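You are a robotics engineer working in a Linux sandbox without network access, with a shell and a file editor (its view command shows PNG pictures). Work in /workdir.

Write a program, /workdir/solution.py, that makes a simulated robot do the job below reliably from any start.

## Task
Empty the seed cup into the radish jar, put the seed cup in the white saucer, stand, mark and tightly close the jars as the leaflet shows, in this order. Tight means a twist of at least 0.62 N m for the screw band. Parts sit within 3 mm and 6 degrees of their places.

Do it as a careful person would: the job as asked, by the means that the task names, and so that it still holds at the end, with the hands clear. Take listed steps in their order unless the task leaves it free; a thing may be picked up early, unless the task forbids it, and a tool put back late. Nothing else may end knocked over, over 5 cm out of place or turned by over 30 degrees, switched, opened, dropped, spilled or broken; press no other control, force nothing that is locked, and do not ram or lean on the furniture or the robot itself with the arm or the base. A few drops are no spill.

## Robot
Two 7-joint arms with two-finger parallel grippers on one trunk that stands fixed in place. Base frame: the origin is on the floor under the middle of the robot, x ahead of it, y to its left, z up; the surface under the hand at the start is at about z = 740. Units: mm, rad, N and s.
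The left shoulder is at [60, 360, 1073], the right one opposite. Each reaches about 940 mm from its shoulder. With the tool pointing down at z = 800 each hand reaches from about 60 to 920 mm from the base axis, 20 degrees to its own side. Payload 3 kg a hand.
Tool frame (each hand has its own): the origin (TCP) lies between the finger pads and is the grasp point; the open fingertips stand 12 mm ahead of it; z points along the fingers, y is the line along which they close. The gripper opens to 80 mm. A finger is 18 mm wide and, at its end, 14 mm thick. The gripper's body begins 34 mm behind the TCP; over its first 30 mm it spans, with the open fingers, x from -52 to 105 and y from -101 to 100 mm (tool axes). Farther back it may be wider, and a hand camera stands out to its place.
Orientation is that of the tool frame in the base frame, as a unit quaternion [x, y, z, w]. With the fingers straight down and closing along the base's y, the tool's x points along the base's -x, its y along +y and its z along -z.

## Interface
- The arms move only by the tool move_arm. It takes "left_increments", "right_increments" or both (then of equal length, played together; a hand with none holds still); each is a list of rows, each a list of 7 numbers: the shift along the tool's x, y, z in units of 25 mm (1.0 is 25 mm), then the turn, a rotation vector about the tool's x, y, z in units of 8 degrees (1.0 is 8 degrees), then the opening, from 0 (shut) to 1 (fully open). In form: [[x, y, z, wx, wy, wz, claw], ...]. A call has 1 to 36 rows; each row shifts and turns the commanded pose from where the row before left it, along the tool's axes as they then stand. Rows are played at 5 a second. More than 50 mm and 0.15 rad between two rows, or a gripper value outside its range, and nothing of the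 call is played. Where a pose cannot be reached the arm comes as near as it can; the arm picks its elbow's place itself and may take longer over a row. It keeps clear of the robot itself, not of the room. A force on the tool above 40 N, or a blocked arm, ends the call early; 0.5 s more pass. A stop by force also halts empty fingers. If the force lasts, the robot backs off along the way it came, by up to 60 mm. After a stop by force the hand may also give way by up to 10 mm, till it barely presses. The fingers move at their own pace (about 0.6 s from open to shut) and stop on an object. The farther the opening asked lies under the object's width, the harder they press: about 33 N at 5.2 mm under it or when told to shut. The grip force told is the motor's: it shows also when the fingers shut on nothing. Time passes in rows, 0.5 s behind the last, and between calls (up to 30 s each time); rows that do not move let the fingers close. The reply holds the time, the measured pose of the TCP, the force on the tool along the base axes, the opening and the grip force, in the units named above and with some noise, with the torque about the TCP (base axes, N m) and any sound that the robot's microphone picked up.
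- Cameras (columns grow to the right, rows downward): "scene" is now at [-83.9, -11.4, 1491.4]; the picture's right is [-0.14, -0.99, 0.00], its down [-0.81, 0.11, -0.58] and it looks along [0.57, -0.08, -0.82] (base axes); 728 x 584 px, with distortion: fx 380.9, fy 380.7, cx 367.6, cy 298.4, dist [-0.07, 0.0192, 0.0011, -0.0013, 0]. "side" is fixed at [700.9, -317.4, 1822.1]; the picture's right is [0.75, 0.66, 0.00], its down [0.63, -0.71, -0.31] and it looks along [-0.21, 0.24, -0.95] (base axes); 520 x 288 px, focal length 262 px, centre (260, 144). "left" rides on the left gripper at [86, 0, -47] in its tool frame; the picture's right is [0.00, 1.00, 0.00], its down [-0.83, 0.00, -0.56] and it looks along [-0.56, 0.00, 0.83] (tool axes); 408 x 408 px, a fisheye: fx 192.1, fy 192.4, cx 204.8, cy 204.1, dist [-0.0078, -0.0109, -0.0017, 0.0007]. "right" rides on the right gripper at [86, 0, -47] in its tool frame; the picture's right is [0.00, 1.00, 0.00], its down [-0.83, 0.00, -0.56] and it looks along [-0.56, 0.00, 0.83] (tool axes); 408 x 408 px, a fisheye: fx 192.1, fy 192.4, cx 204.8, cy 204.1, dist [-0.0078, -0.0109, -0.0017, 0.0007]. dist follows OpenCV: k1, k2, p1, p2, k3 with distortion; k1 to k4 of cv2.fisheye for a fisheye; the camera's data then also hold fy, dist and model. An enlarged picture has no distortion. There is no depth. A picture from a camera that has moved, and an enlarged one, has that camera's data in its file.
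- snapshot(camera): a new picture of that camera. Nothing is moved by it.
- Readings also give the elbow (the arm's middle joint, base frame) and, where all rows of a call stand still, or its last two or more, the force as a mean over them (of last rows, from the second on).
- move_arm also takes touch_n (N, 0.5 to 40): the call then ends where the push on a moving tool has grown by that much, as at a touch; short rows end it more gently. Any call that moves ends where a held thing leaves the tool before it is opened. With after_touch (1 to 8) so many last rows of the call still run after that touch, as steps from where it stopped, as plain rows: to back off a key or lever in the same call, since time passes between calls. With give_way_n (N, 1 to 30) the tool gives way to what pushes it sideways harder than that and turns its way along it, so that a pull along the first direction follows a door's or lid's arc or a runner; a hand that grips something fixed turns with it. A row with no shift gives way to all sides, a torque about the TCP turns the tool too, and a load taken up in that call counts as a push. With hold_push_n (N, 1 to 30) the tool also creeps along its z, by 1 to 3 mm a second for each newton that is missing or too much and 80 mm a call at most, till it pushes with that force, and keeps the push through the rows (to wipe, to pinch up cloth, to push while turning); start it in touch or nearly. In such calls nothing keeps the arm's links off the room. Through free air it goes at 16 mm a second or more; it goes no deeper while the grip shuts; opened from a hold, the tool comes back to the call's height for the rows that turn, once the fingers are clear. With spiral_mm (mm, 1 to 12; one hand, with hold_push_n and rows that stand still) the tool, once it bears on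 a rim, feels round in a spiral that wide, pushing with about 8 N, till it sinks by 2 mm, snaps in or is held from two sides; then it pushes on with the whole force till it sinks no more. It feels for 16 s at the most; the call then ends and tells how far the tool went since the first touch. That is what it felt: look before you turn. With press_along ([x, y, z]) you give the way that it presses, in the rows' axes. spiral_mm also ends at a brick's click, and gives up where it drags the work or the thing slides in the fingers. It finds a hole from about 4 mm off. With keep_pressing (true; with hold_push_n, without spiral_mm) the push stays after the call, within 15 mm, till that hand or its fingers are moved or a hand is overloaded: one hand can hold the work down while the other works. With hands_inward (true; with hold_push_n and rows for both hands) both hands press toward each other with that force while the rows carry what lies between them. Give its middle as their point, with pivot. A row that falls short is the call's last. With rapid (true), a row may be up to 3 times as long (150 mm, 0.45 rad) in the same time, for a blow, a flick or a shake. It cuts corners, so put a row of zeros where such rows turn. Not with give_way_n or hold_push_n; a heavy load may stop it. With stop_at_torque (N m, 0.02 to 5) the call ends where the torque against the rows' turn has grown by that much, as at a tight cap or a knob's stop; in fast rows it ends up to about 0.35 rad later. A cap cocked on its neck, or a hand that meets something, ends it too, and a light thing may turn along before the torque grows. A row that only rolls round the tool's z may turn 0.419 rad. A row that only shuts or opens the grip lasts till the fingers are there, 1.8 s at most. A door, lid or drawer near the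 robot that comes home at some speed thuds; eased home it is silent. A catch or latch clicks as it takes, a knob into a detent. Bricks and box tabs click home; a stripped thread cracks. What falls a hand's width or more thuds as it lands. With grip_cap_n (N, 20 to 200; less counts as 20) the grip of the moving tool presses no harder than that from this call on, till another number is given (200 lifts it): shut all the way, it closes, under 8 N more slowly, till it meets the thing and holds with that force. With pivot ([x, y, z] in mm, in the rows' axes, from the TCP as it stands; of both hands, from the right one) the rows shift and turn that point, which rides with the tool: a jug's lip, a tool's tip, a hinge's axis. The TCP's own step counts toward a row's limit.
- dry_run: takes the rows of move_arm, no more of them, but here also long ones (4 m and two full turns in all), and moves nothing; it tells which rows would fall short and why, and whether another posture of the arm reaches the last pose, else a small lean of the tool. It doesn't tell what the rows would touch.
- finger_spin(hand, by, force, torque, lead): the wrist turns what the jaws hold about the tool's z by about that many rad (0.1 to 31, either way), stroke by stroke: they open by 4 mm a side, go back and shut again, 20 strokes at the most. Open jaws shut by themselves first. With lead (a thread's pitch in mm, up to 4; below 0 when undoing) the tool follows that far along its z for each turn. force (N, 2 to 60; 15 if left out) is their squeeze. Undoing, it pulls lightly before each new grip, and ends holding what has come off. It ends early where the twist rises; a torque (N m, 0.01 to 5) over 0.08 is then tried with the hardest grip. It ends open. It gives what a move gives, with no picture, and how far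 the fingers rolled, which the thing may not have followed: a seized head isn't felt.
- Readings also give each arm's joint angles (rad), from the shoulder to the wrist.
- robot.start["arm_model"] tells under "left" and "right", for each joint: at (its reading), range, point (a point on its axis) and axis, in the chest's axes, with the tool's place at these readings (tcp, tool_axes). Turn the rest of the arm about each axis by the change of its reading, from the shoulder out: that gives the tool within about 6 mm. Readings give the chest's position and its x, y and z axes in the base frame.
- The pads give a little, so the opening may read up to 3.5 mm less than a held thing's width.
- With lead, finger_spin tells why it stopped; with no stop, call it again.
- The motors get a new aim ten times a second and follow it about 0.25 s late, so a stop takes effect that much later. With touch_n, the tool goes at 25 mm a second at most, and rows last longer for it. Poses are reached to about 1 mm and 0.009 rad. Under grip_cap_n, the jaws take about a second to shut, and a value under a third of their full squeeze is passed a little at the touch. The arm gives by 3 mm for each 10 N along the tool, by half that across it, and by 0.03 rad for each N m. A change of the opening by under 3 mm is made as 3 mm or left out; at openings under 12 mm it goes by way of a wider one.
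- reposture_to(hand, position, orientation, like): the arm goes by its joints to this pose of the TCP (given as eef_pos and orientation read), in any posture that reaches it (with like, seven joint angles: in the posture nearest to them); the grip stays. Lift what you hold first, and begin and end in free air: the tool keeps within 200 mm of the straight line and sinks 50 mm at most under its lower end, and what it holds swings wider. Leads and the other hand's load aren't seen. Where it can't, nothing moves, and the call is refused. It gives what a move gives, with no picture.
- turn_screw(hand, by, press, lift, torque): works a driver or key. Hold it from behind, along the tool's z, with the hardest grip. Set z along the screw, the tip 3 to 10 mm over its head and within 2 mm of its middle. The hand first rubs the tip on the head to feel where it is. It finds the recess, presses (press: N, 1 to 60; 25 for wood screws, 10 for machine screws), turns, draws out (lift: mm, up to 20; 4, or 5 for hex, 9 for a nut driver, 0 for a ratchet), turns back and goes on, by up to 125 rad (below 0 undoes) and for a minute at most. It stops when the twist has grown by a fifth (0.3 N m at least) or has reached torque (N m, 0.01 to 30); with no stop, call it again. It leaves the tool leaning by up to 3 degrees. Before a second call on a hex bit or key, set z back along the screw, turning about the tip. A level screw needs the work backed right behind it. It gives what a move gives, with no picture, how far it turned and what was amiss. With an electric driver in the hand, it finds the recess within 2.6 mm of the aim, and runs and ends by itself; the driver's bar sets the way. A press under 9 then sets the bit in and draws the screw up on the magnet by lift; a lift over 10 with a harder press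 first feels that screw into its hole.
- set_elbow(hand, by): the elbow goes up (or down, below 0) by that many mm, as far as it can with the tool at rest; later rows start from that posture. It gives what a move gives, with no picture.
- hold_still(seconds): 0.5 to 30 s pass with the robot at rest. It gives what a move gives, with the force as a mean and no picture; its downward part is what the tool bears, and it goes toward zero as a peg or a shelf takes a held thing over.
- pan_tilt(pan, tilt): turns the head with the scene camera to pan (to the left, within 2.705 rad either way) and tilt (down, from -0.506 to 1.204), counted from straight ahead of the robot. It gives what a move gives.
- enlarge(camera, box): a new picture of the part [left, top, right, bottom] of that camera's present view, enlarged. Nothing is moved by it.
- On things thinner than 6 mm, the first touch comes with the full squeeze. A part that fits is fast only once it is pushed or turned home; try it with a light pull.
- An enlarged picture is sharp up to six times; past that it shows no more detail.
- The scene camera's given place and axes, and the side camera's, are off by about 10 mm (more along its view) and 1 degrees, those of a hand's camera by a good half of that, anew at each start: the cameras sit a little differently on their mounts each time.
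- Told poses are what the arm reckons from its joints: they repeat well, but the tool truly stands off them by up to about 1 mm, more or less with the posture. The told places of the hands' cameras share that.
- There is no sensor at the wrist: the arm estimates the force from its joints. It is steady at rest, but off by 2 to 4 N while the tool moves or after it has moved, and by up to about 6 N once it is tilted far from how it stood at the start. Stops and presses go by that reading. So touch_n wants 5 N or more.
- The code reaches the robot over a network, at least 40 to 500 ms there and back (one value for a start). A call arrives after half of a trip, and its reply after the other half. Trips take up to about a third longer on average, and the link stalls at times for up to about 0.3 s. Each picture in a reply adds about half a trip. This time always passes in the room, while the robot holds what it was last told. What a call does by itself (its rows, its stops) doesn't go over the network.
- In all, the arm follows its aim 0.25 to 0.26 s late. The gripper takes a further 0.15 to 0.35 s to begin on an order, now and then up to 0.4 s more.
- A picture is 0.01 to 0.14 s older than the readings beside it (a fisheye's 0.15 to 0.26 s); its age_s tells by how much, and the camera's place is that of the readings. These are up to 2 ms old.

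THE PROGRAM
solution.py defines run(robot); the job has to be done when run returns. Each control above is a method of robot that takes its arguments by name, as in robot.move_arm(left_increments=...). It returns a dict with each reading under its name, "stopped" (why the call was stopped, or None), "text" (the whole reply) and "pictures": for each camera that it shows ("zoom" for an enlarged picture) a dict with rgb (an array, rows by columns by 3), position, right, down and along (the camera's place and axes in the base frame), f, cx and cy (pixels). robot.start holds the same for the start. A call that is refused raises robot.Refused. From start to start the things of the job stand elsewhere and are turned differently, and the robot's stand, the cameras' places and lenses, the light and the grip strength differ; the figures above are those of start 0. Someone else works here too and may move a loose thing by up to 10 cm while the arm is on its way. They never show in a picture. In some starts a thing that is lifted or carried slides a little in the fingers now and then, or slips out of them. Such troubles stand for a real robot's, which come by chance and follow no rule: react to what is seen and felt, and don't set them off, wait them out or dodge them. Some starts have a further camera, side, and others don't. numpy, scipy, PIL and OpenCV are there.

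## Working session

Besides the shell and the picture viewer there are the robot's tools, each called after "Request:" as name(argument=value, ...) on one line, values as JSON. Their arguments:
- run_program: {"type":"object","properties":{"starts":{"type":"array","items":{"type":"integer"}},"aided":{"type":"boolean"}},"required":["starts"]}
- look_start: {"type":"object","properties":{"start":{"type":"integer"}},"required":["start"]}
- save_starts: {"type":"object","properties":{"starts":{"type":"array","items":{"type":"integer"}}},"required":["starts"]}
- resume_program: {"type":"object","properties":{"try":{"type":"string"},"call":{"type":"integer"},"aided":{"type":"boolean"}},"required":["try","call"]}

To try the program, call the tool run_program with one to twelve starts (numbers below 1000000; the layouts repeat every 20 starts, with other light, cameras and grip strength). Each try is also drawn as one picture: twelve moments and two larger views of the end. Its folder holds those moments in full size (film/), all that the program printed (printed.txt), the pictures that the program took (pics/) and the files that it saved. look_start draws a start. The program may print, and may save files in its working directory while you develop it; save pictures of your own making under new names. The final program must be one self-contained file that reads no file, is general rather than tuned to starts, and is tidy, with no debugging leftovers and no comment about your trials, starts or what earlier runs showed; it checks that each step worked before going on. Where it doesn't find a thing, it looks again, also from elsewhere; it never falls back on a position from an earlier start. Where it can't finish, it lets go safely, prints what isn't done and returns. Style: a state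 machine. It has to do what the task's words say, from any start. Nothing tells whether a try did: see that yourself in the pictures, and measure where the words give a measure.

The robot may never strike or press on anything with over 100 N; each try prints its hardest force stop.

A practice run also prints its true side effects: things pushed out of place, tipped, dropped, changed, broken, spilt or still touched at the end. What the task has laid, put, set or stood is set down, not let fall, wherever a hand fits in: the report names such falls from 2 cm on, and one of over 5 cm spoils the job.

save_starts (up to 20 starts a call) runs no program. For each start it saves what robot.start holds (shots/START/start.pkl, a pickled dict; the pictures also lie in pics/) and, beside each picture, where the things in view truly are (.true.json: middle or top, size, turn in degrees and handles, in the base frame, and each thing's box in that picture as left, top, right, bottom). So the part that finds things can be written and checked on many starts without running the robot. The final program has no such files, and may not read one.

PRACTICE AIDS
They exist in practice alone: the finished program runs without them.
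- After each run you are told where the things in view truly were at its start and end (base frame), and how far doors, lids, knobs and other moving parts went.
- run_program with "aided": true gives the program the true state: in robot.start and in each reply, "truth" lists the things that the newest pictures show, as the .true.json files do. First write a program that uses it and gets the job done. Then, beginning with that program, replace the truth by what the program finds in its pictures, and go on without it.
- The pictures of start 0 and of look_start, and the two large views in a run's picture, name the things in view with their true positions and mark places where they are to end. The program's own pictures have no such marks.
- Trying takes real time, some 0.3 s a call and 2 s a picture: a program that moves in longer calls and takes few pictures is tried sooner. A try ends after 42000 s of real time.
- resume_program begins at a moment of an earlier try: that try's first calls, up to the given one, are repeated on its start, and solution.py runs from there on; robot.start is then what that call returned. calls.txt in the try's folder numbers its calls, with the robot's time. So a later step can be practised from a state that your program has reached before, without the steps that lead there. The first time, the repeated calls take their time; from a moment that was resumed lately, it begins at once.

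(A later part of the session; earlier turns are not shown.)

View /workdir/pics/a.png

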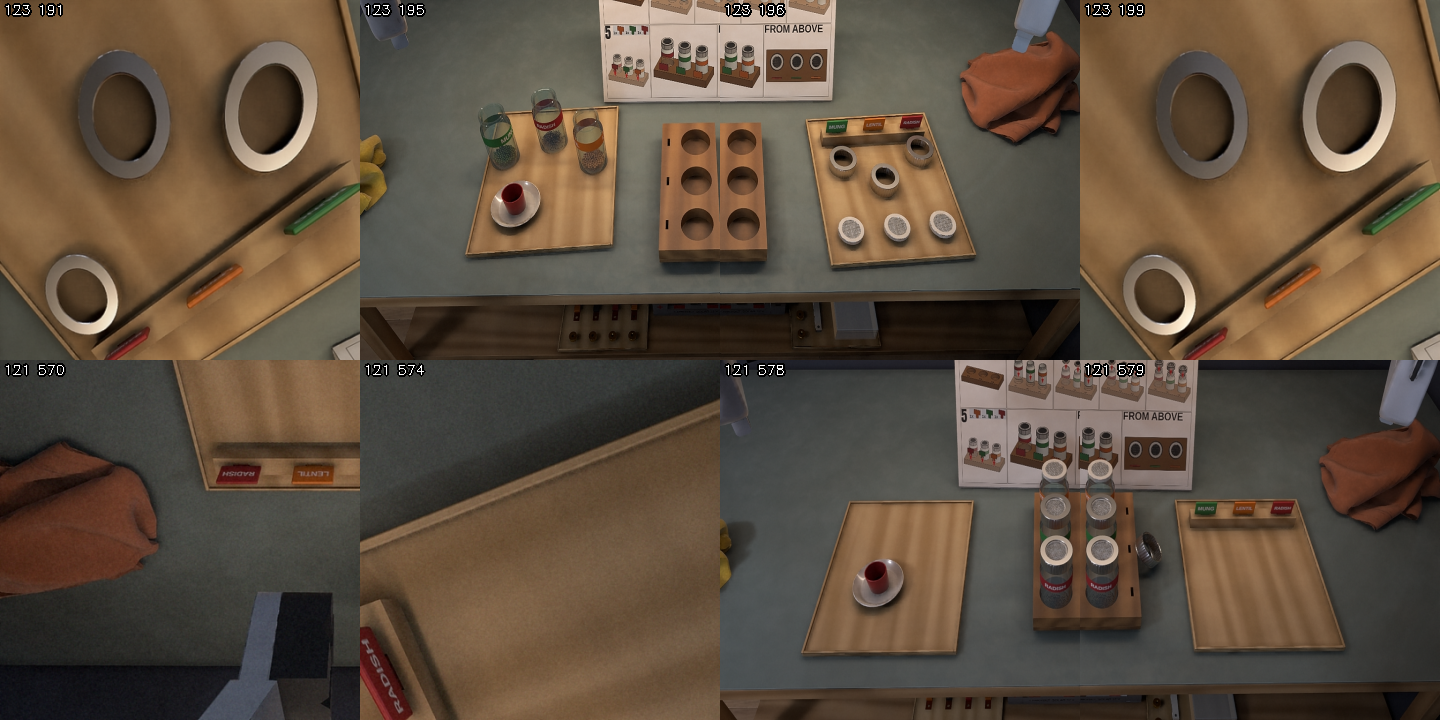

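```bash
cd /workdir; wc -l src/*.py; cat src/10_head.py src/20_arm.py src/30_things.py
```

```text
   86 src/10_head.py
  197 src/20_arm.py
  126 src/30_things.py
  229 src/40_see.py
   74 src/50_plan.py
  166 src/60_scene.py
  340 src/70_work.py
  567 src/80_job.py
 1785 total
"""Sprouting jars: pour the seed, then stand, mark and tightly close the three jars.

Lengths are in mm and angles in degrees, in the base frame. A pose of a hand is
(x, y, z, yaw, lean): at yaw 0 and lean 0 the fingers point down and the hand's camera
is on the robot's side; a positive lean swings the fingers away from the camera's side.
"""
import copy
from collections import Counter, namedtuple
from contextlib import suppress
from functools import partial
from itertools import islice, product

import cv2
import numpy as np
from scipy.ndimage import map_coordinates
from scipy.optimize import least_squares, minimize
from scipy.spatial.transform import Rotation

TABLE = 740.0


class Trouble(Exception):
    """A step did not work."""


class Missing(Trouble):
    """A thing is not seen where it should be."""


class NoWay(Trouble):
    """A hand cannot get to where it should go."""


def first(items):
    return next(iter(items), None)


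def heading(angle):
    """Level unit vectors (x, y) at these angles."""
    angle = np.radians(angle)
    return np.stack([np.cos(angle), np.sin(angle)], -1)


def bearing(vector):
    return np.degrees(np.arctan2(vector[1], vector[0]))


def wrap(angle, period=360.0):
    return (angle + period / 2) % period - period / 2


def tool_axes(yaw, lean):
    """Rotation matrices of the tool frame."""
    yaw, lean = np.broadcast_arrays(np.radians(yaw), np.radians(lean))
    cy, sy, cl, sl = np.cos(yaw), np.sin(yaw), np.cos(lean), np.sin(lean)
    rows = [[-cy * cl, -sy, cy * sl], [-sy * cl, cy, sy * sl], [-sl, 0 * cy, -cl]]
    return np.stack([np.stack(row, -1) for row in rows], -2)


def pose(xy, z, yaw, lean=0.0):
    """Poses from their parts, which may be arrays."""
    xy = np.asarray(xy, float)
    return np.stack(np.broadcast_arrays(xy[..., 0], xy[..., 1], z, yaw, lean), -1).astype(float)


def lifted(xy, z):
    return pose(xy, z, 0)[..., :3]


def at_height(poses, z):
    poses = np.array(poses, float)
    poses[..., 2] = z
    return poses


def subdivide(ways, step, turn):
    """Evenly spaced poses along ways (way, corner, 5), without the first corner."""
    parts = []
    for k in range(ways.shape[1] - 1):
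        leg = ways[:, k + 1] - ways[:, k]
        count = max(np.linalg.norm(leg[:, :3], axis=1).max() / step,
                    np.linalg.norm(leg[:, 3:], axis=1).max() / turn, 1.0)
        share = np.linspace(0, 1, int(np.ceil(count)) + 1)[1:]
< truncated lines 163-179 >
..."], float).T
        origin = np.array(start["chest position"], float)
        self.rest = np.array(model["at"], float)
        self.limits = np.array(model["range"], float)
        self.limits[3, 0] = 0.68  # keeps the elbow from straightening
        self.points = np.array(model["point"]) @ chest.T + origin
        self.axes = np.array(model["axis"]) @ chest.T
        self.axes /= np.linalg.norm(self.axes, axis=1)[:, None]
        self.tcp = chest @ model["tcp"] + origin
        self.tool = chest @ np.array(model["tool_axes"]).T
        self.skews = [np.cross(np.eye(3), axis) for axis in self.axes]

    def forward(self, joints):
        """TCP, tool axes, joint points and joint axes for rows of joint angles."""
        turn, shift = np.tile(np.eye(3), (len(joints), 1, 1)), np.zeros((len(joints), 3))
        points, axes = [], []
        for point, axis, skew, angle in zip(self.points, self.axes, self.skews, (joints - self.rest).T):
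            points.append(turn @ point + shift)
            axes.append(turn @ axis)
            angle = angle[:, None, None]
            turn = turn @ (np.eye(3) + np.sin(angle) * skew + (1 - np.cos(angle)) * (skew @ skew))
            shift = points[-1] - turn @ point
        return turn @ self.tcp + shift, turn @ self.tool, np.stack(points, 1), np.stack(axes, 1)

    def follow(self, joints, poses):
        """Follows poses (way, step, 5) by the least joint motion.

        Gives the joint angles, the wrist's and the elbow's places and the miss at each step.
        """
        joints = np.tile(joints, (len(poses), 1)).astype(float)
        track, links, misses = [], [], []
        for goal in poses.transpose(1, 0, 2):
            wanted = tool_axes(goal[:, 3], goal[:, 4])
            for _ in range(3):
                tcp, tool, points, axes = self.forward(joints)
                twist = np.cross(tool, wanted, axis=1).sum(2) / 2
                error = np.hstack([(goal[:, :3] - tcp) / 1000, twist])
                jac = np.concatenate([np.cross(axes, (tcp[:, None] - points) / 1000), axes], 2)
                gram = jac.transpose(0, 2, 1) @ jac + 1e-4 * np.eye(6)
                joints = joints + np.clip(jac @ np.linalg.solve(gram, error[..., None]), -0.3, 0.3)[..., 0]
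            track.append(joints)
            links.append(points[:, [5, 3]])
            misses.append(1000 * np.linalg.norm(error[:, :3], axis=1))
        return np.stack(track, 1), np.stack(links, 1), np.stack(misses, 1)

    def stretch(self, poses):
        """Least distance from the shoulder to the wrist at these poses (719 at full stretch)."""
        along = tool_axes(poses[..., 3], poses[..., 4])[..., 2]
        reach = poses[..., :3] - 207 * along - self.points[1]
        axial = (reach * along).sum(-1)
        return np.hypot(axial, np.sqrt((reach ** 2).sum(-1) - axial ** 2) - 88)


class Hand:
    """Moves one hand along ways of poses and keeps its readings."""

    def __init__(self, robot, name):
        self.robot, self.name = robot, name
        self.side = 1 if name == "left" else -1
        self.arm = Arm(robot.start, name)
        self.opening = 80.0
        self.held, self.origin = None, None  # the load, and the pose at which it was gripped
        self.hang, self.ahead = 0.0, 0.0  # how far the load's foot is under the TCP, and ahead of it
        self.width = 0.0  # the gap on the load
        self.mount = np.zeros(6)
        self.home = pose((500, 400 * self.side), 1120, -60 * self.side)
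        self.yaws = -60 * self.side + np.arange(-210.0, 211, 15)
        self.read(robot.start)
        self.aim_at, self.aim_axes = self.at, self.axes
        self.goal = pose(self.at[:2], self.at[2], bearing(self.axes[:, 1]) - 90)
        self.lens = robot.start["pictures"][name]
        self.lens_axes = np.array([self.lens[k] for k in ("right", "down", "along")]) @ self.axes
        self.lens_told = (self.lens["position"] - self.at) @ self.axes

    @property
    def lens_at(self):
        """The camera's place in the tool frame."""
        return self.lens_told + self.mount[:3] @ self.lens_axes

    def look(self, points):
        """An enlarged picture that shows these points."""
        lens = self.lens
        seen = ((points - self.at) @ self.axes - self.lens_at) @ self.lens_axes.T
        aside = np.linalg.norm(seen[:, :2], axis=1, keepdims=True)
        pixels = [lens["cx"], lens["cy"]] + lens["f"] * np.arctan2(aside, seen[:, 2:]) * seen[:, :2] / aside
        frame = np.clip([pixels.min(0), pixels.max(0)], 0, lens["rgb"].shape[1::-1])
        reply = self.robot.enlarge(camera=self.name, box=[int(v) for v in frame.ravel()])
        return View(reply["pictures"]["zoom"]).corrected(self.mount)

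    def look_at(self, xy, z, span):
        """An enlarged picture of a level disc round a place."""
        return self.look(lifted(xy + span * heading(np.arange(0, 360, 30)), z))

    def holds(self):
        """Whether the fingers are as far apart as their load is wide."""
        return abs(self.gap - self.width) < 3

    def unload(self):
        """Gives up the load."""
        thing, self.held, self.hang, self.ahead = self.held, None, 0.0, 0.0
        return thing

    def strayed(self):
        """Whether the arm stands otherwise than if it had come straight from its home."""
        track = self.arm.follow(ELBOW_UP, subdivide(np.array([[self.home, self.goal]]), 25, 8))[0]
        return np.abs(track[0, -1] - self.joints).max() > 0.6

    def read(self, reply):
        self.at = np.array(reply[self.name + "_eef_pos"], float)
        self.axes = Rotation.from_quat(reply[self.name + "_orientation"]).as_matrix()
        self.joints = np.array(reply[self.name + "_joint angles"], float)
        self.force = np.array(reply[self.name + "_contact_force"], float)
        self.moment = np.array(reply[self.name + "_moment"], float)
        self.gap = float(reply[self.name + "_finger_gap"])
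        self.reply = reply

    def sync(self):
        """Takes the measured pose for the one that the next rows start from."""
        self.aim_at, self.aim_axes = self.at, self.axes
        yaw = self.goal[3] + wrap(bearing(self.axes[:, 1]) - 90 - self.goal[3])
        self.goal = pose(self.at[:2], self.at[2], yaw, np.degrees(np.arctan2(-self.axes[2, 0], -self.axes[2, 2])))

    def play(self, rows, **options):
        rows = [[float(v) for v in row] + [float(np.clip(self.opening / 80, 0, 1))] for row in rows]
        self.read(self.robot.move_arm(**{self.name + "_increments": rows}, **options))
        return self.reply["stopped"]

    def move(self, *corners, step=40.0, turn=8.0, **options):
        """Goes through the corners; tells why it stopped early, if it did."""
        poses = subdivide(np.array([[self.goal, *corners]], float), step, turn)[0]
        for part in np.array_split(poses, int(np.ceil(len(poses) / 36))):
            rows = []
            for place, axes in zip(part[:, :3], tool_axes(part[:, 3], part[:, 4])):
                twist = Rotation.from_matrix(self.aim_axes.T @ axes).as_rotvec(degrees=True)
                rows.append([*(self.aim_axes.T @ (place - self.aim_at) / 25), *(twist / 8)])
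                self.aim_at, self.aim_axes = place, axes
            self.goal = part[-1]
            stopped = self.play(rows, **options)
            if stopped or "out of reach" in self.reply["text"]:
                self.sync()
                return stopped or "out of reach"
        return None

    def go(self, *corners, **options):
        """Goes through the corners, where nothing should be in the way."""
        stopped = self.move(*corners, **options)
        if stopped:
            raise Trouble(f"the {self.name} hand was {stopped}")

    def reposture(self, goal, joints):
        """Goes to a pose by the joints, into the posture nearest to these angles."""
        orientation = Rotation.from_matrix(tool_axes(*goal[3:])).as_quat()
        self.read(self.robot.reposture_to(hand=self.name, position=goal[:3].tolist(), orientation=orientation.tolist(),
                                          like=joints.tolist()))
        self.sync()

    def roll(self, angle, rate=20.0, **options):
        """Turns about the fingers' axis, clockwise as seen from behind them."""
        count = int(np.ceil(abs(angle) / rate))
        self.aim_axes = self.aim_axes @ Rotation.from_euler("z", angle, degrees=True).as_matrix()
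        self.goal = self.goal - [0, 0, 0, angle, 0]
        stopped = self.play([[0, 0, 0, 0, 0, angle / count / 8]] * count, **options)
        if stopped or "hold_push_n" in options:
            self.sync()
        return stopped

    def rest(self, rows=3):
        self.play([[0] * 6] * rows)

    def jaws(self, opening, **options):
        self.opening = opening
        self.play([[0] * 6], **options)

    def trim(self, goal):
        """Goes to a pose in free air and corrects it by its measured error."""
        self.go(goal, step=20)
        for gain in (0.8, 0.5):
            wanted = tool_axes(goal[3], goal[4])
            shift = goal[:3] - self.at
            twist = Rotation.from_matrix(self.axes.T @ wanted).as_rotvec(degrees=True)
            if np.linalg.norm(shift) < 0.4 and np.linalg.norm(twist) < 0.3:
                break
            self.play([[*(gain * wanted.T @ shift / 25), *(gain * twist / 8)]])


# ---------------------------------------------------------------- the things of the job

SEEDS = ("radish", "mung", "lentil")  # from left to right, seen from the stand's slots
BOARD_FLOOR, BOARD_RIM = TABLE + 6, TABLE + 10
STAND_TOP, WELL_FLOOR, RACK_TOP = TABLE + 34, TABLE + 12, TABLE + 28
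HEIGHT = {"jar": 105, "closed jar": 114, "cup": 34, "saucer": 15, "screen": 13, "band": 20, "marker": 48, "stand": 34,
          "lying jar": 58, "lying closed jar": 58, "lying marker": 4}
RADIUS = {"jar": 29, "closed jar": 29, "cup": 20, "saucer": 46.5, "screen": 24.5, "band": 28}
WELL_DEPTH = STAND_TOP - WELL_FLOOR
LABEL_TOP, LABEL_MIDDLE, PLATE_MIDDLE = 76.5, 67.0, 35.0  # over a jar's foot, and over a marker's
LOOK = 195.0  # height of a hand's camera over what it measures
WELL_RADIUS, WELL_PITCH = 30.25, 86
STAND_HALF = np.array([56.0, 132.0])
BOARD_HALF = np.array([155.0, 135.0])


class Thing:
    """Something on the table. Its own x axis (at the angle turn) points away from its front."""

    def __init__(self, kind, xy=(0, 0), turn=0.0, seed=None):
        self.kind, self.seed = kind, seed
        self.xy, self.turn, self.foot = np.array(xy, float), turn, TABLE
        self.seen = None  # where the head's camera has seen it, till a hand's camera measures it
        self.measured, self.placed = False, False
        self.returned = False  # whether it has been put back after trouble
        self.absent = []  # places at which it was looked for in vain

    def __str__(self):
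        return f"{self.seed} {self.kind}" if self.seed else self.kind

    @property
    def top(self):
        return self.foot + HEIGHT[self.kind]

    def rests_at(self, xy, foot):
        self.xy, self.foot, self.seen, self.measured = np.array(xy), foot, None, True

    def spot(self, back, left):
        """The place of a point given in the thing's own axes."""
        return self.xy + back * heading(self.turn) + left * heading(self.turn + 90)

    def own(self, xy):
        """Places in the thing's own axes."""
        return (xy - self.xy) @ heading(np.array([self.turn, self.turn + 90])).T

    def well(self, seed):
        return self.spot(14, WELL_PITCH * (1 - SEEDS.index(seed)))

    def slot(self, seed):
        return self.spot(-42, WELL_PITCH * (1 - SEEDS.index(seed)))

    def blocks(self):
        """Upright blocks (x, y, turn, half depth, half width, rounding, top) that enclose it."""
        def block(back, left, depth, width, top):
            return (*self.spot(back, left), self.turn, depth, width, 0, top)

        if self.kind in RADIUS:
            return [(*self.xy, 0, 0, 0, RADIUS[self.kind], self.top)]
        if self.kind == "marker":
            return [block(0, 0, 2, 22, self.top)]
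        if self.kind == "stand":
            return [block(0, 0, *STAND_HALF, STAND_TOP)]
        if self.kind == "leaflet":
            return [block(95, 0, 95 - 16 * k, 212, TABLE + 53 * (k + 1)) for k in range(5)]
        depth, width = BOARD_HALF
        rims = [block(s * (depth - 2), 0, 2, width, BOARD_RIM) for s in (1, -1)]
        rims += [block(0, s * (width - 2), depth, 2, BOARD_RIM) for s in (1, -1)]
        rack = [block(100, 0, 11, 110, RACK_TOP)] if self.kind == "band board" else []
        return [block(0, 0, depth, width, BOARD_FLOOR)] + rims + rack


def ring(radius, start=0, end=360):
    """Points and normals along an arc."""
    normals = heading(np.linspace(start, end, int(radius * (end - start) / 60) + 4, endpoint=False))
    return radius * normals, normals


def line(start, end):
    """Points and normals along a line."""
    start, end = np.array(start, float), np.array(end, float)
    points = np.linspace(start, end, int(np.linalg.norm(end - start)) + 2)
    return points, np.tile(heading(bearing(end - start) - 90), (len(points), 1))


def box(depth, width):
    """Points and normals round a rectangle with these half sides."""
    corners = [(depth, -width), (depth, width), (-depth, width), (-depth, -width)]
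    return joined(line(corners[k - 1], corners[k]) for k in range(4))


def hoop(along, radius):
    """Points and normals of a circle round a lying jar, as seen from over its label."""
    across, up = radius * heading(np.linspace(20, 160, 40)).T
    points = np.stack(np.broadcast_arrays(along, across), -1) * (LOOK / (LOOK - up))[:, None]
    return points, np.tile([1.0, 0.0], (len(points), 1))


def sides(start, end, half):
    """Points and normals along two lines on either side of the x axis."""
    return joined(line((start, s * half), (end, s * half)) for s in (1, -1))


def joined(outlines):
    return tuple(np.vstack(part) for part in zip(*outlines))


def laid(outline, xy=(0, 0), turn=0.0, scale=1.0):
    axes = heading(np.array([turn, turn + 90]))
    return scale * outline[0] @ axes + xy, outline[1] @ axes


def in_a_row(outline, back):
    """An outline repeated at the stand's three stations."""
    return joined(laid(outline, (back, WELL_PITCH * k)) for k in (1, 0, -1))


SLOT_VIEW = box(2.5, 8.5)
MARKER_VIEW = joined([box(2, 22.2)] + 6 * [sides(-1.3, 1.3, 22.2)])
# Lying things are placed by the middle of the label or the plate, and their x axis points to their top.
BODY_VIEW = joined([hoop(-9.3, 29.2), hoop(9.3, 29.2), hoop(-66, 28), sides(-63, 16, 29.2)])
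LYING_VIEW = {"lying jar": joined([BODY_VIEW, sides(27, 37, 25), hoop(38, 25)]),
              "lying closed jar": joined([BODY_VIEW, sides(28, 46, 28), hoop(27, 28), hoop(47, 28)]),
              "lying marker": joined([box(13, 22), sides(-33, -14, 8), sides(-33, -14, 8)])}
STAND_VIEW = joined([in_a_row(ring(WELL_RADIUS), 14), in_a_row(SLOT_VIEW, -42), box(*STAND_HALF)])
```

```bash
cd /workdir; cat src/40_see.py src/50_plan.py
```

```text
# ---------------------------------------------------------------- pictures

def soft(value, edge, width):
    """0 below the edge and 1 above it, with a ramp of this width."""
    return np.clip((value - edge) / width + 0.5, 0, 1)


class View:
    """A picture without distortion and its camera."""

    def __init__(self, picture):
        self.at = np.array(picture["position"], float)
        self.axes = np.array([picture[k] for k in ("right", "down", "along")], float)
        self.f, self.centre = float(picture["f"]), np.array([picture["cx"], picture["cy"]], float)
        self.logs = cv2.GaussianBlur(np.log(picture["rgb"].astype(np.float32) + 6), (0, 0), 0.6)

    def corrected(self, mount):
        """The same view from a camera that is shifted (mm) and turned (degrees) on its mount."""
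        view = copy.copy(self)
        view.at = self.at + mount[:3] @ self.axes
        view.axes = Rotation.from_rotvec(mount[3:], degrees=True).as_matrix() @ self.axes
        return view

    def without_shading(self):
        """The same view with nothing but its colours, so that shadows show no edges."""
        view = copy.copy(self)
        view.logs = (self.logs - self.logs.mean(-1, keepdims=True)) / 2
        return view

    def project(self, points):
        seen = (points - self.at) @ self.axes.T
        return self.centre + self.f * seen[..., :2] / np.maximum(seen[..., 2:], 1e-3)

    def meet(self, pixels, z):
        """Where the rays through these pixels meet a level plane."""
        rays = (pixels - self.centre) / self.f @ self.axes[:2] + self.axes[2]
        return self.at[:2] + rays[..., :2] * (z - self.at[2]) / rays[..., 2:]

    def sample(self, points):
        """Logarithms of the colours at a 2-d array of points; NaN outside the picture."""
        return cv2.remap(self.logs, self.project(points).astype(np.float32), None, cv2.INTER_LINEAR,
                         borderMode=cv2.BORDER_CONSTANT, borderValue=(np.nan,) * 3)


def tones(logs):
    """Redness, yellowness and brightness."""
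    return np.stack([logs[..., 0] - logs[..., 1], logs[..., 1] - logs[..., 2], logs.mean(-1)], -1)


def paint(tone, name):
    """How well tones, taken against the table's, match a colour: 0 to 1."""
    red, yellow, bright = np.moveaxis(tone, -1, 0)
    if name == "radish":
        return soft(red - yellow, 0.7, 0.4)
    if name == "mung":
        return soft(-red, 0.22, 0.2) * soft(yellow, 0.22, 0.2)
    if name == "lentil":
        return soft(red, 0.4, 0.15) * soft(red + yellow, 0.98, 0.25) * soft(yellow - red, -0.22, 0.2)
    if name == "wood":
        return soft(red, 0.15, 0.1) * soft(yellow, 0.14, 0.1) * soft(-red, -0.7, 0.2)
    if name == "white":
        return soft(bright, 0.15, 0.3) * soft(-yellow, -0.15, 0.1) * soft(red, 0.03, 0.06) * soft(-red, -0.3, 0.1)
    if name == "dark":
        return soft(-bright, 0.5, 0.6) * soft(-red, -0.8, 0.2)
    return soft(-abs(red), -0.1, 0.08) * soft(-abs(yellow), -0.15, 0.1)


class Chart:
    """Views laid flat on level planes, where outlines and colours are looked for."""

    def __init__(self, views, low, high, cell):
        self.views, self.cell = views, cell
        self.xy = np.stack(np.meshgrid(*(np.arange(a, b, cell) for a, b in zip(low, high)), indexing="ij"), -1)
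        self.table = np.zeros(3, np.float32)
        self.layers, self.edge_layers, self.paints = {}, {}, {}

    def layer(self, z):
        if z not in self.layers:
            points = lifted(self.xy, z)
            logs = np.full(points.shape, np.nan, np.float32)
            for view in self.views:
                logs = np.where(np.isnan(logs), view.sample(points), logs)
            self.layers[z] = logs
        return self.layers[z]

    def edges(self, z):
        """Edge directions as doubled angles, of strength 0 to 1."""
        if z not in self.edge_layers:
            gx, gy = (np.nan_to_num(cv2.Sobel(self.layer(z), cv2.CV_32F, k, 1 - k, scale=1 / 8)) for k in (0, 1))
            power = (gx ** 2 + gy ** 2).sum(-1) + 0.04 ** 2
            self.edge_layers[z] = [cv2.GaussianBlur(part.sum(-1) / power, (0, 0), 0.8)
                                   for part in (gx ** 2 - gy ** 2, 2 * gx * gy)]
        return self.edge_layers[z]

    def gather(self, values, points, weights=1.0):
        """For each place, the mean of the values at the points round it."""
        half = int(np.abs(points).max() / self.cell) + 2
        kernel = np.zeros((2 * half + 1,) * 2, np.float32)
        np.add.at(kernel, tuple(np.round(points / self.cell).astype(int).T + half), weights / len(points))
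        return cv2.filter2D(values, -1, kernel, borderType=cv2.BORDER_CONSTANT)

    def outline(self, z, outline):
        points, (nx, ny) = outline[0], outline[1].T
        along, across = self.edges(z)
        return self.gather(along, points, nx ** 2 - ny ** 2) + self.gather(across, points, 2 * nx * ny)

    def colour(self, z, name, outline):
        if (z, name) not in self.paints:
            values = np.nan_to_num(paint(tones(self.layer(z)) - self.table, name)).astype(np.float32)
            if name in SEEDS:  # fill in the lettering
                values = cv2.morphologyEx(values, cv2.MORPH_CLOSE, np.ones((5, 5), np.uint8))
            self.paints[z, name] = values
        return self.gather(self.paints[z, name], outline[0])

    def near(self, xy, radius):
        return np.linalg.norm(self.xy - xy, axis=-1) < radius

    def peak(self, scores):
        """The best score and its place."""
        best = np.unravel_index(np.argmax(scores), scores.shape)
        return float(scores[best]), self.xy[best].copy()

    def best_turn(self, scoring, turns):
        """The best score, place and turn."""
        return max(((*self.peak(scoring(turn)), turn) for turn in turns), key=lambda found: found[0])


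class Survey(Chart):
    """Finds the things roughly, in pictures taken from the robot's side."""

    def __init__(self, views):
        super().__init__(views, (330, -620), (1040, 620), 2.0)
        tone = tones(self.layer(TABLE))[(self.xy[..., 0] > 430) & (self.xy[..., 0] < 850)]
        tone = tone[~np.isnan(tone[:, 0])]
        low, high = np.percentile(tone[:, 0], [10, 35])
        self.table = np.median(tone[(tone[:, 0] >= low) & (tone[:, 0] <= high)], axis=0)

    def board(self, side):
        def scoring(turn):
            rim, inside, outside = (laid(box(*(BOARD_HALF + d)), turn=turn) for d in (-1, -10, 10))
            scores = (self.outline(BOARD_RIM, rim) + self.colour(BOARD_RIM, "wood", inside)
                      - self.colour(BOARD_RIM, "wood", outside))
            return np.where(self.xy[..., 1] * side > 120, scores, 0)

        turn = self.best_turn(scoring, np.arange(-28.0, 29, 4))[2]
        return self.best_turn(scoring, turn + np.arange(-3.0, 3.1, 1))

    def leaflet(self):
        def scoring(turn):
            foot, inside, outside = (laid(line((d, -205), (d, 205)), turn=turn) for d in (0, 12, -12))
            beside = laid(joined(line((20, s * 235), (90, s * 245)) for s in (1, -1)), turn=turn)
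            return (self.outline(TABLE, foot) / 2 + self.colour(TABLE, "white", inside)
                    - self.colour(TABLE, "white", outside) - self.colour(TABLE, "white", beside) / 2)

        return self.best_turn(scoring, np.arange(-24.0, 25, 3))

    def stand(self):
        def scoring(turn):
            sizes = [self.outline(STAND_TOP, laid(STAND_VIEW, turn=turn, scale=scale)) for scale in (0.97, 1.0, 1.03)]
            return 2 * np.max(sizes, axis=0) + self.colour(STAND_TOP, "wood", laid(box(*(STAND_HALF - 6)), turn=turn)) / 2

        turn = self.best_turn(scoring, np.arange(-180.0, 180, 4))[2]
        return self.best_turn(scoring, turn + np.add.outer([0, 180], np.arange(-3.0, 3.1, 1)).ravel())

    def patches(self, seed, z):
        """How much each place looks like a small patch in a seed's colour."""
        return self.colour(z, seed, joined(map(ring, (3, 8, 13)))) - self.colour(z, seed, ring(48))

    def scores(self, kind, foot, seed=None):
        """How much each place looks like a thing of this kind with its foot at this height."""
        top = foot + HEIGHT[kind]
        if kind == "saucer":
            return self.outline(top, ring(46.5)) + self.colour(top, "white", joined(map(ring, (15, 30, 40))))
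        if kind == "screen":
            return (self.outline(top, ring(24.5)) + self.outline(top, ring(17.9)) / 2
                    + self.colour(top, "white", ring(21)) - self.colour(top, "white", ring(32))
                    - 2 * self.colour(top, "dark", ring(13)))
        if kind == "band":
            return (self.outline(top, ring(28)) + self.outline(top, ring(19))
                    + self.colour(top, "dark", ring(13, -60, 60)) / 2 - self.colour(top, "white", ring(12)))
        if kind == "cup":
            return (self.outline(top, ring(20)) / 2 + self.colour(top, "radish", ring(18))
                    + self.colour(top - 20, "radish", ring(19, 130, 230)) / 2 - self.colour(top, "radish", ring(30, -80, 80)))
        if kind == "marker":
            face, beside = line((0, -19), (0, 19)), joined(line((0, s * 27), (0, s * 36)) for s in (1, -1))
            return (sum(self.colour(top - d, seed, face) for d in (3, 21)) + self.colour(top - 12, seed, face) / 2
                    - self.colour(top - 12, seed, beside) - self.colour(top + 8, seed, face))
        front = ring(29, 110, 250)
        label = sum(self.colour(foot + z, seed, front) for z in (55, 62, 69)) / 3
        beside = sum(self.colour(foot + z, seed, front) for z in (44, 79)) / 2
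        wood = sum(self.colour(foot + z, "wood", front) for z in (30, 44, 85, 92)) / 4
        edges = sum(self.outline(foot + z, ring(29, 120, 240)) for z in (57.5, LABEL_TOP)) / 2
        mouth = self.outline(top, ring(23 if kind == "jar" else 28))
        return 2 * label - beside + (edges + mouth - wood) / 2


class Closeup(Chart):
    """Measures one outline exactly, in a picture taken from straight above it."""

    def __init__(self, view, xy, span, cell=0.4):
        super().__init__([view], xy - span, xy + span, cell)
        self.middle = xy

    def any_way(self, z, outline, within):
        """Score, place and turn of an outline that lies near the middle and may point anywhere."""
        near = self.near(self.middle, within)
        return self.best_turn(lambda turn: near * self.outline(z, laid(outline, turn=turn)), np.arange(-180.0, 180, 4))

    def fit(self, z, outline, turn, within):
        """Score, place, turn and scale of the outline, which lies near the middle."""
        def scoring(scale):
            scores = self.outline(z, laid(outline, turn=turn or 0.0, scale=scale))
            return np.where(self.near(self.middle, within), scores, -1)

        _, xy, scale = self.best_turn(scoring, np.arange(0.94, 1.07, 0.02))
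        fields = [cv2.GaussianBlur(field, (0, 0), 0.8) for field in self.edges(z)]

        def misfit(guess):
            points, normals = laid(outline, guess[:2], 0.0 if turn is None else guess[3], guess[2])
            cells = ((points - self.xy[0, 0]) / self.cell).T
            along, across = (map_coordinates(field, cells, order=1) for field in fields)
            return -np.mean(along * (normals[:, 0] ** 2 - normals[:, 1] ** 2) + across * 2 * normals.prod(1))

        start = np.array([*xy, scale, turn or 0.0])
        simplex = np.vstack([start, start + np.diag([0.4, 0.4, 0.01, 1.5])])
        best = minimize(misfit, start, method="Nelder-Mead", options={"initial_simplex": simplex, "xatol": 0.01})
        return -best.fun, best.x[:2], None if turn is None else best.x[3], best.x[2]


# ---------------------------------------------------------------- ways that touch nothing

CARRY = 905.0  # height of the TCP at which the fingers clear everything but the leaflet
SURROUNDINGS = [(700, y, 0, 400, 200, 0, TABLE + 60) for y in (-780, 780)] + [(700, 0, 0, 900, 900, 0, TABLE)]


def lattice(xs, ys, zs):
    return np.stack(np.meshgrid(xs, ys, zs), -1).reshape(-1, 3)


def hand_shape(opening):
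    """Points on the hand, in the tool frame."""
    across = np.linspace(-102, 102, 15)
    parts = [lattice([0], across, [-34]), lattice([-52, -40], [-25, 0, 25], [-44, -63, -82]),
             lattice([68, 87, 106], [-14, 0, 14], [-32, -50, -68]), lattice([45, 70], [0], [-90])]
    parts += [lattice([-x, x], across, [z]) for x, z in ((19, -34), (23, -58), (28, -84), (32, -110))]
    parts += [lifted(45 * heading(np.arange(0, 360, 30)), z) for z in (-110, -165)]
    parts += [lifted(90 * heading(np.arange(-96, 97, 24)), z) for z in (-120, -165)]
    for side in (1, -1):
        parts.append(lattice([-9, 0, 9], side * (opening / 2 + np.array([0, 7, 14])), [12, 0]))
        parts.append(lattice([-11, 11], side * (opening / 2 + np.array([10, 27])), [-16, -28]))
    return np.vstack(parts)


def room(points, blocks):
    """Distance of points from the blocks. Heights are known better and count threefold."""
    least = np.full(points.shape[:-1], np.inf, np.float32)
    x, y, z = np.moveaxis(points.astype(np.float32), -1, 0)
    for bx, by, turn, depth, width, rounding, top in blocks:
        near = 3 * (z - top) < 60
        (c, s), dx, dy = heading(turn), x[near] - bx, y[near] - by
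        aside = np.hypot(np.maximum(abs(c * dx + s * dy) - depth, 0), np.maximum(abs(c * dy - s * dx) - width, 0))
        least[near] = np.minimum(least[near], np.maximum(aside - rounding, 3 * (z[near] - top)))
    return np.minimum(least, 60)


def hand_room(poses, shape, blocks):
    points = np.einsum("...ij,pj->...pi", tool_axes(poses[..., 3], poses[..., 4]), shape)
    return room(points + poses[..., None, :3], blocks).min(-1)


def routes(start, *goals, height=CARRY):
    """Ways from a pose up, across and down to the first goals, and on through the others."""
    goals = np.broadcast_arrays(*(np.atleast_2d(goal) for goal in goals))
    starts = np.broadcast_to(start, goals[0].shape)
    over = [at_height(end, np.maximum(end[:, 2], height)) for end in (starts, goals[0])]
    return np.stack([starts, *over, *goals], 1)


def rank_ways(arm, joints, ways, costs, shape, blocks, margin=5.0, reserve=0.1):
    """The ways that the arm can follow without touching anything, with their last joints, best first."""
    costs = costs + np.abs(np.diff(ways[..., 3:], axis=1)).sum((1, 2)) / 150
    stretch = arm.stretch(ways).max(1)
    clear = hand_room(ways[:, 3:], shape, blocks).min(1)
    costs = costs + np.maximum(stretch - 670, 0) / 15 + np.maximum(24 - clear, 0) / 5
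    order = [k for k in np.argsort(costs) if stretch[k] < 708 and clear[k] > margin]
    for start in range(0, len(order), 16):
        batch = np.array(order[start:start + 16])
        poses = subdivide(ways[batch], 25, 8)
        track, links, miss = arm.follow(joints, poses)
        spare = np.minimum(track - arm.limits[:, 0], arm.limits[:, 1] - track).min((1, 2))
        jump = np.abs(np.diff(track, axis=1)).max((1, 2))
        forearm = links[:, :, :1] + np.linspace(0, 0.6, 4)[:, None] * np.diff(links, axis=2)
        forearm = forearm[..., None, :] + 60 * np.vstack([np.eye(3), -np.eye(3)])
        away = np.linalg.norm(poses[..., :3] - ways[batch, :1, :3], axis=2) > 60
        clear = np.where(away, hand_room(poses, shape, blocks), 60).min(1)
        good = (spare > reserve) & (jump < 0.6) & (miss.max(1) < 3) & (clear > margin)
        good &= room(forearm, blocks).min((1, 2, 3)) > 10
        total = costs[batch] + 5 * np.maximum(0.4 - spare, 0) + 6 * np.maximum(jump - 0.2, 0)
        for k in np.argsort(total):
            if good[k]:
                yield ways[batch[k]], track[k, -1]
```

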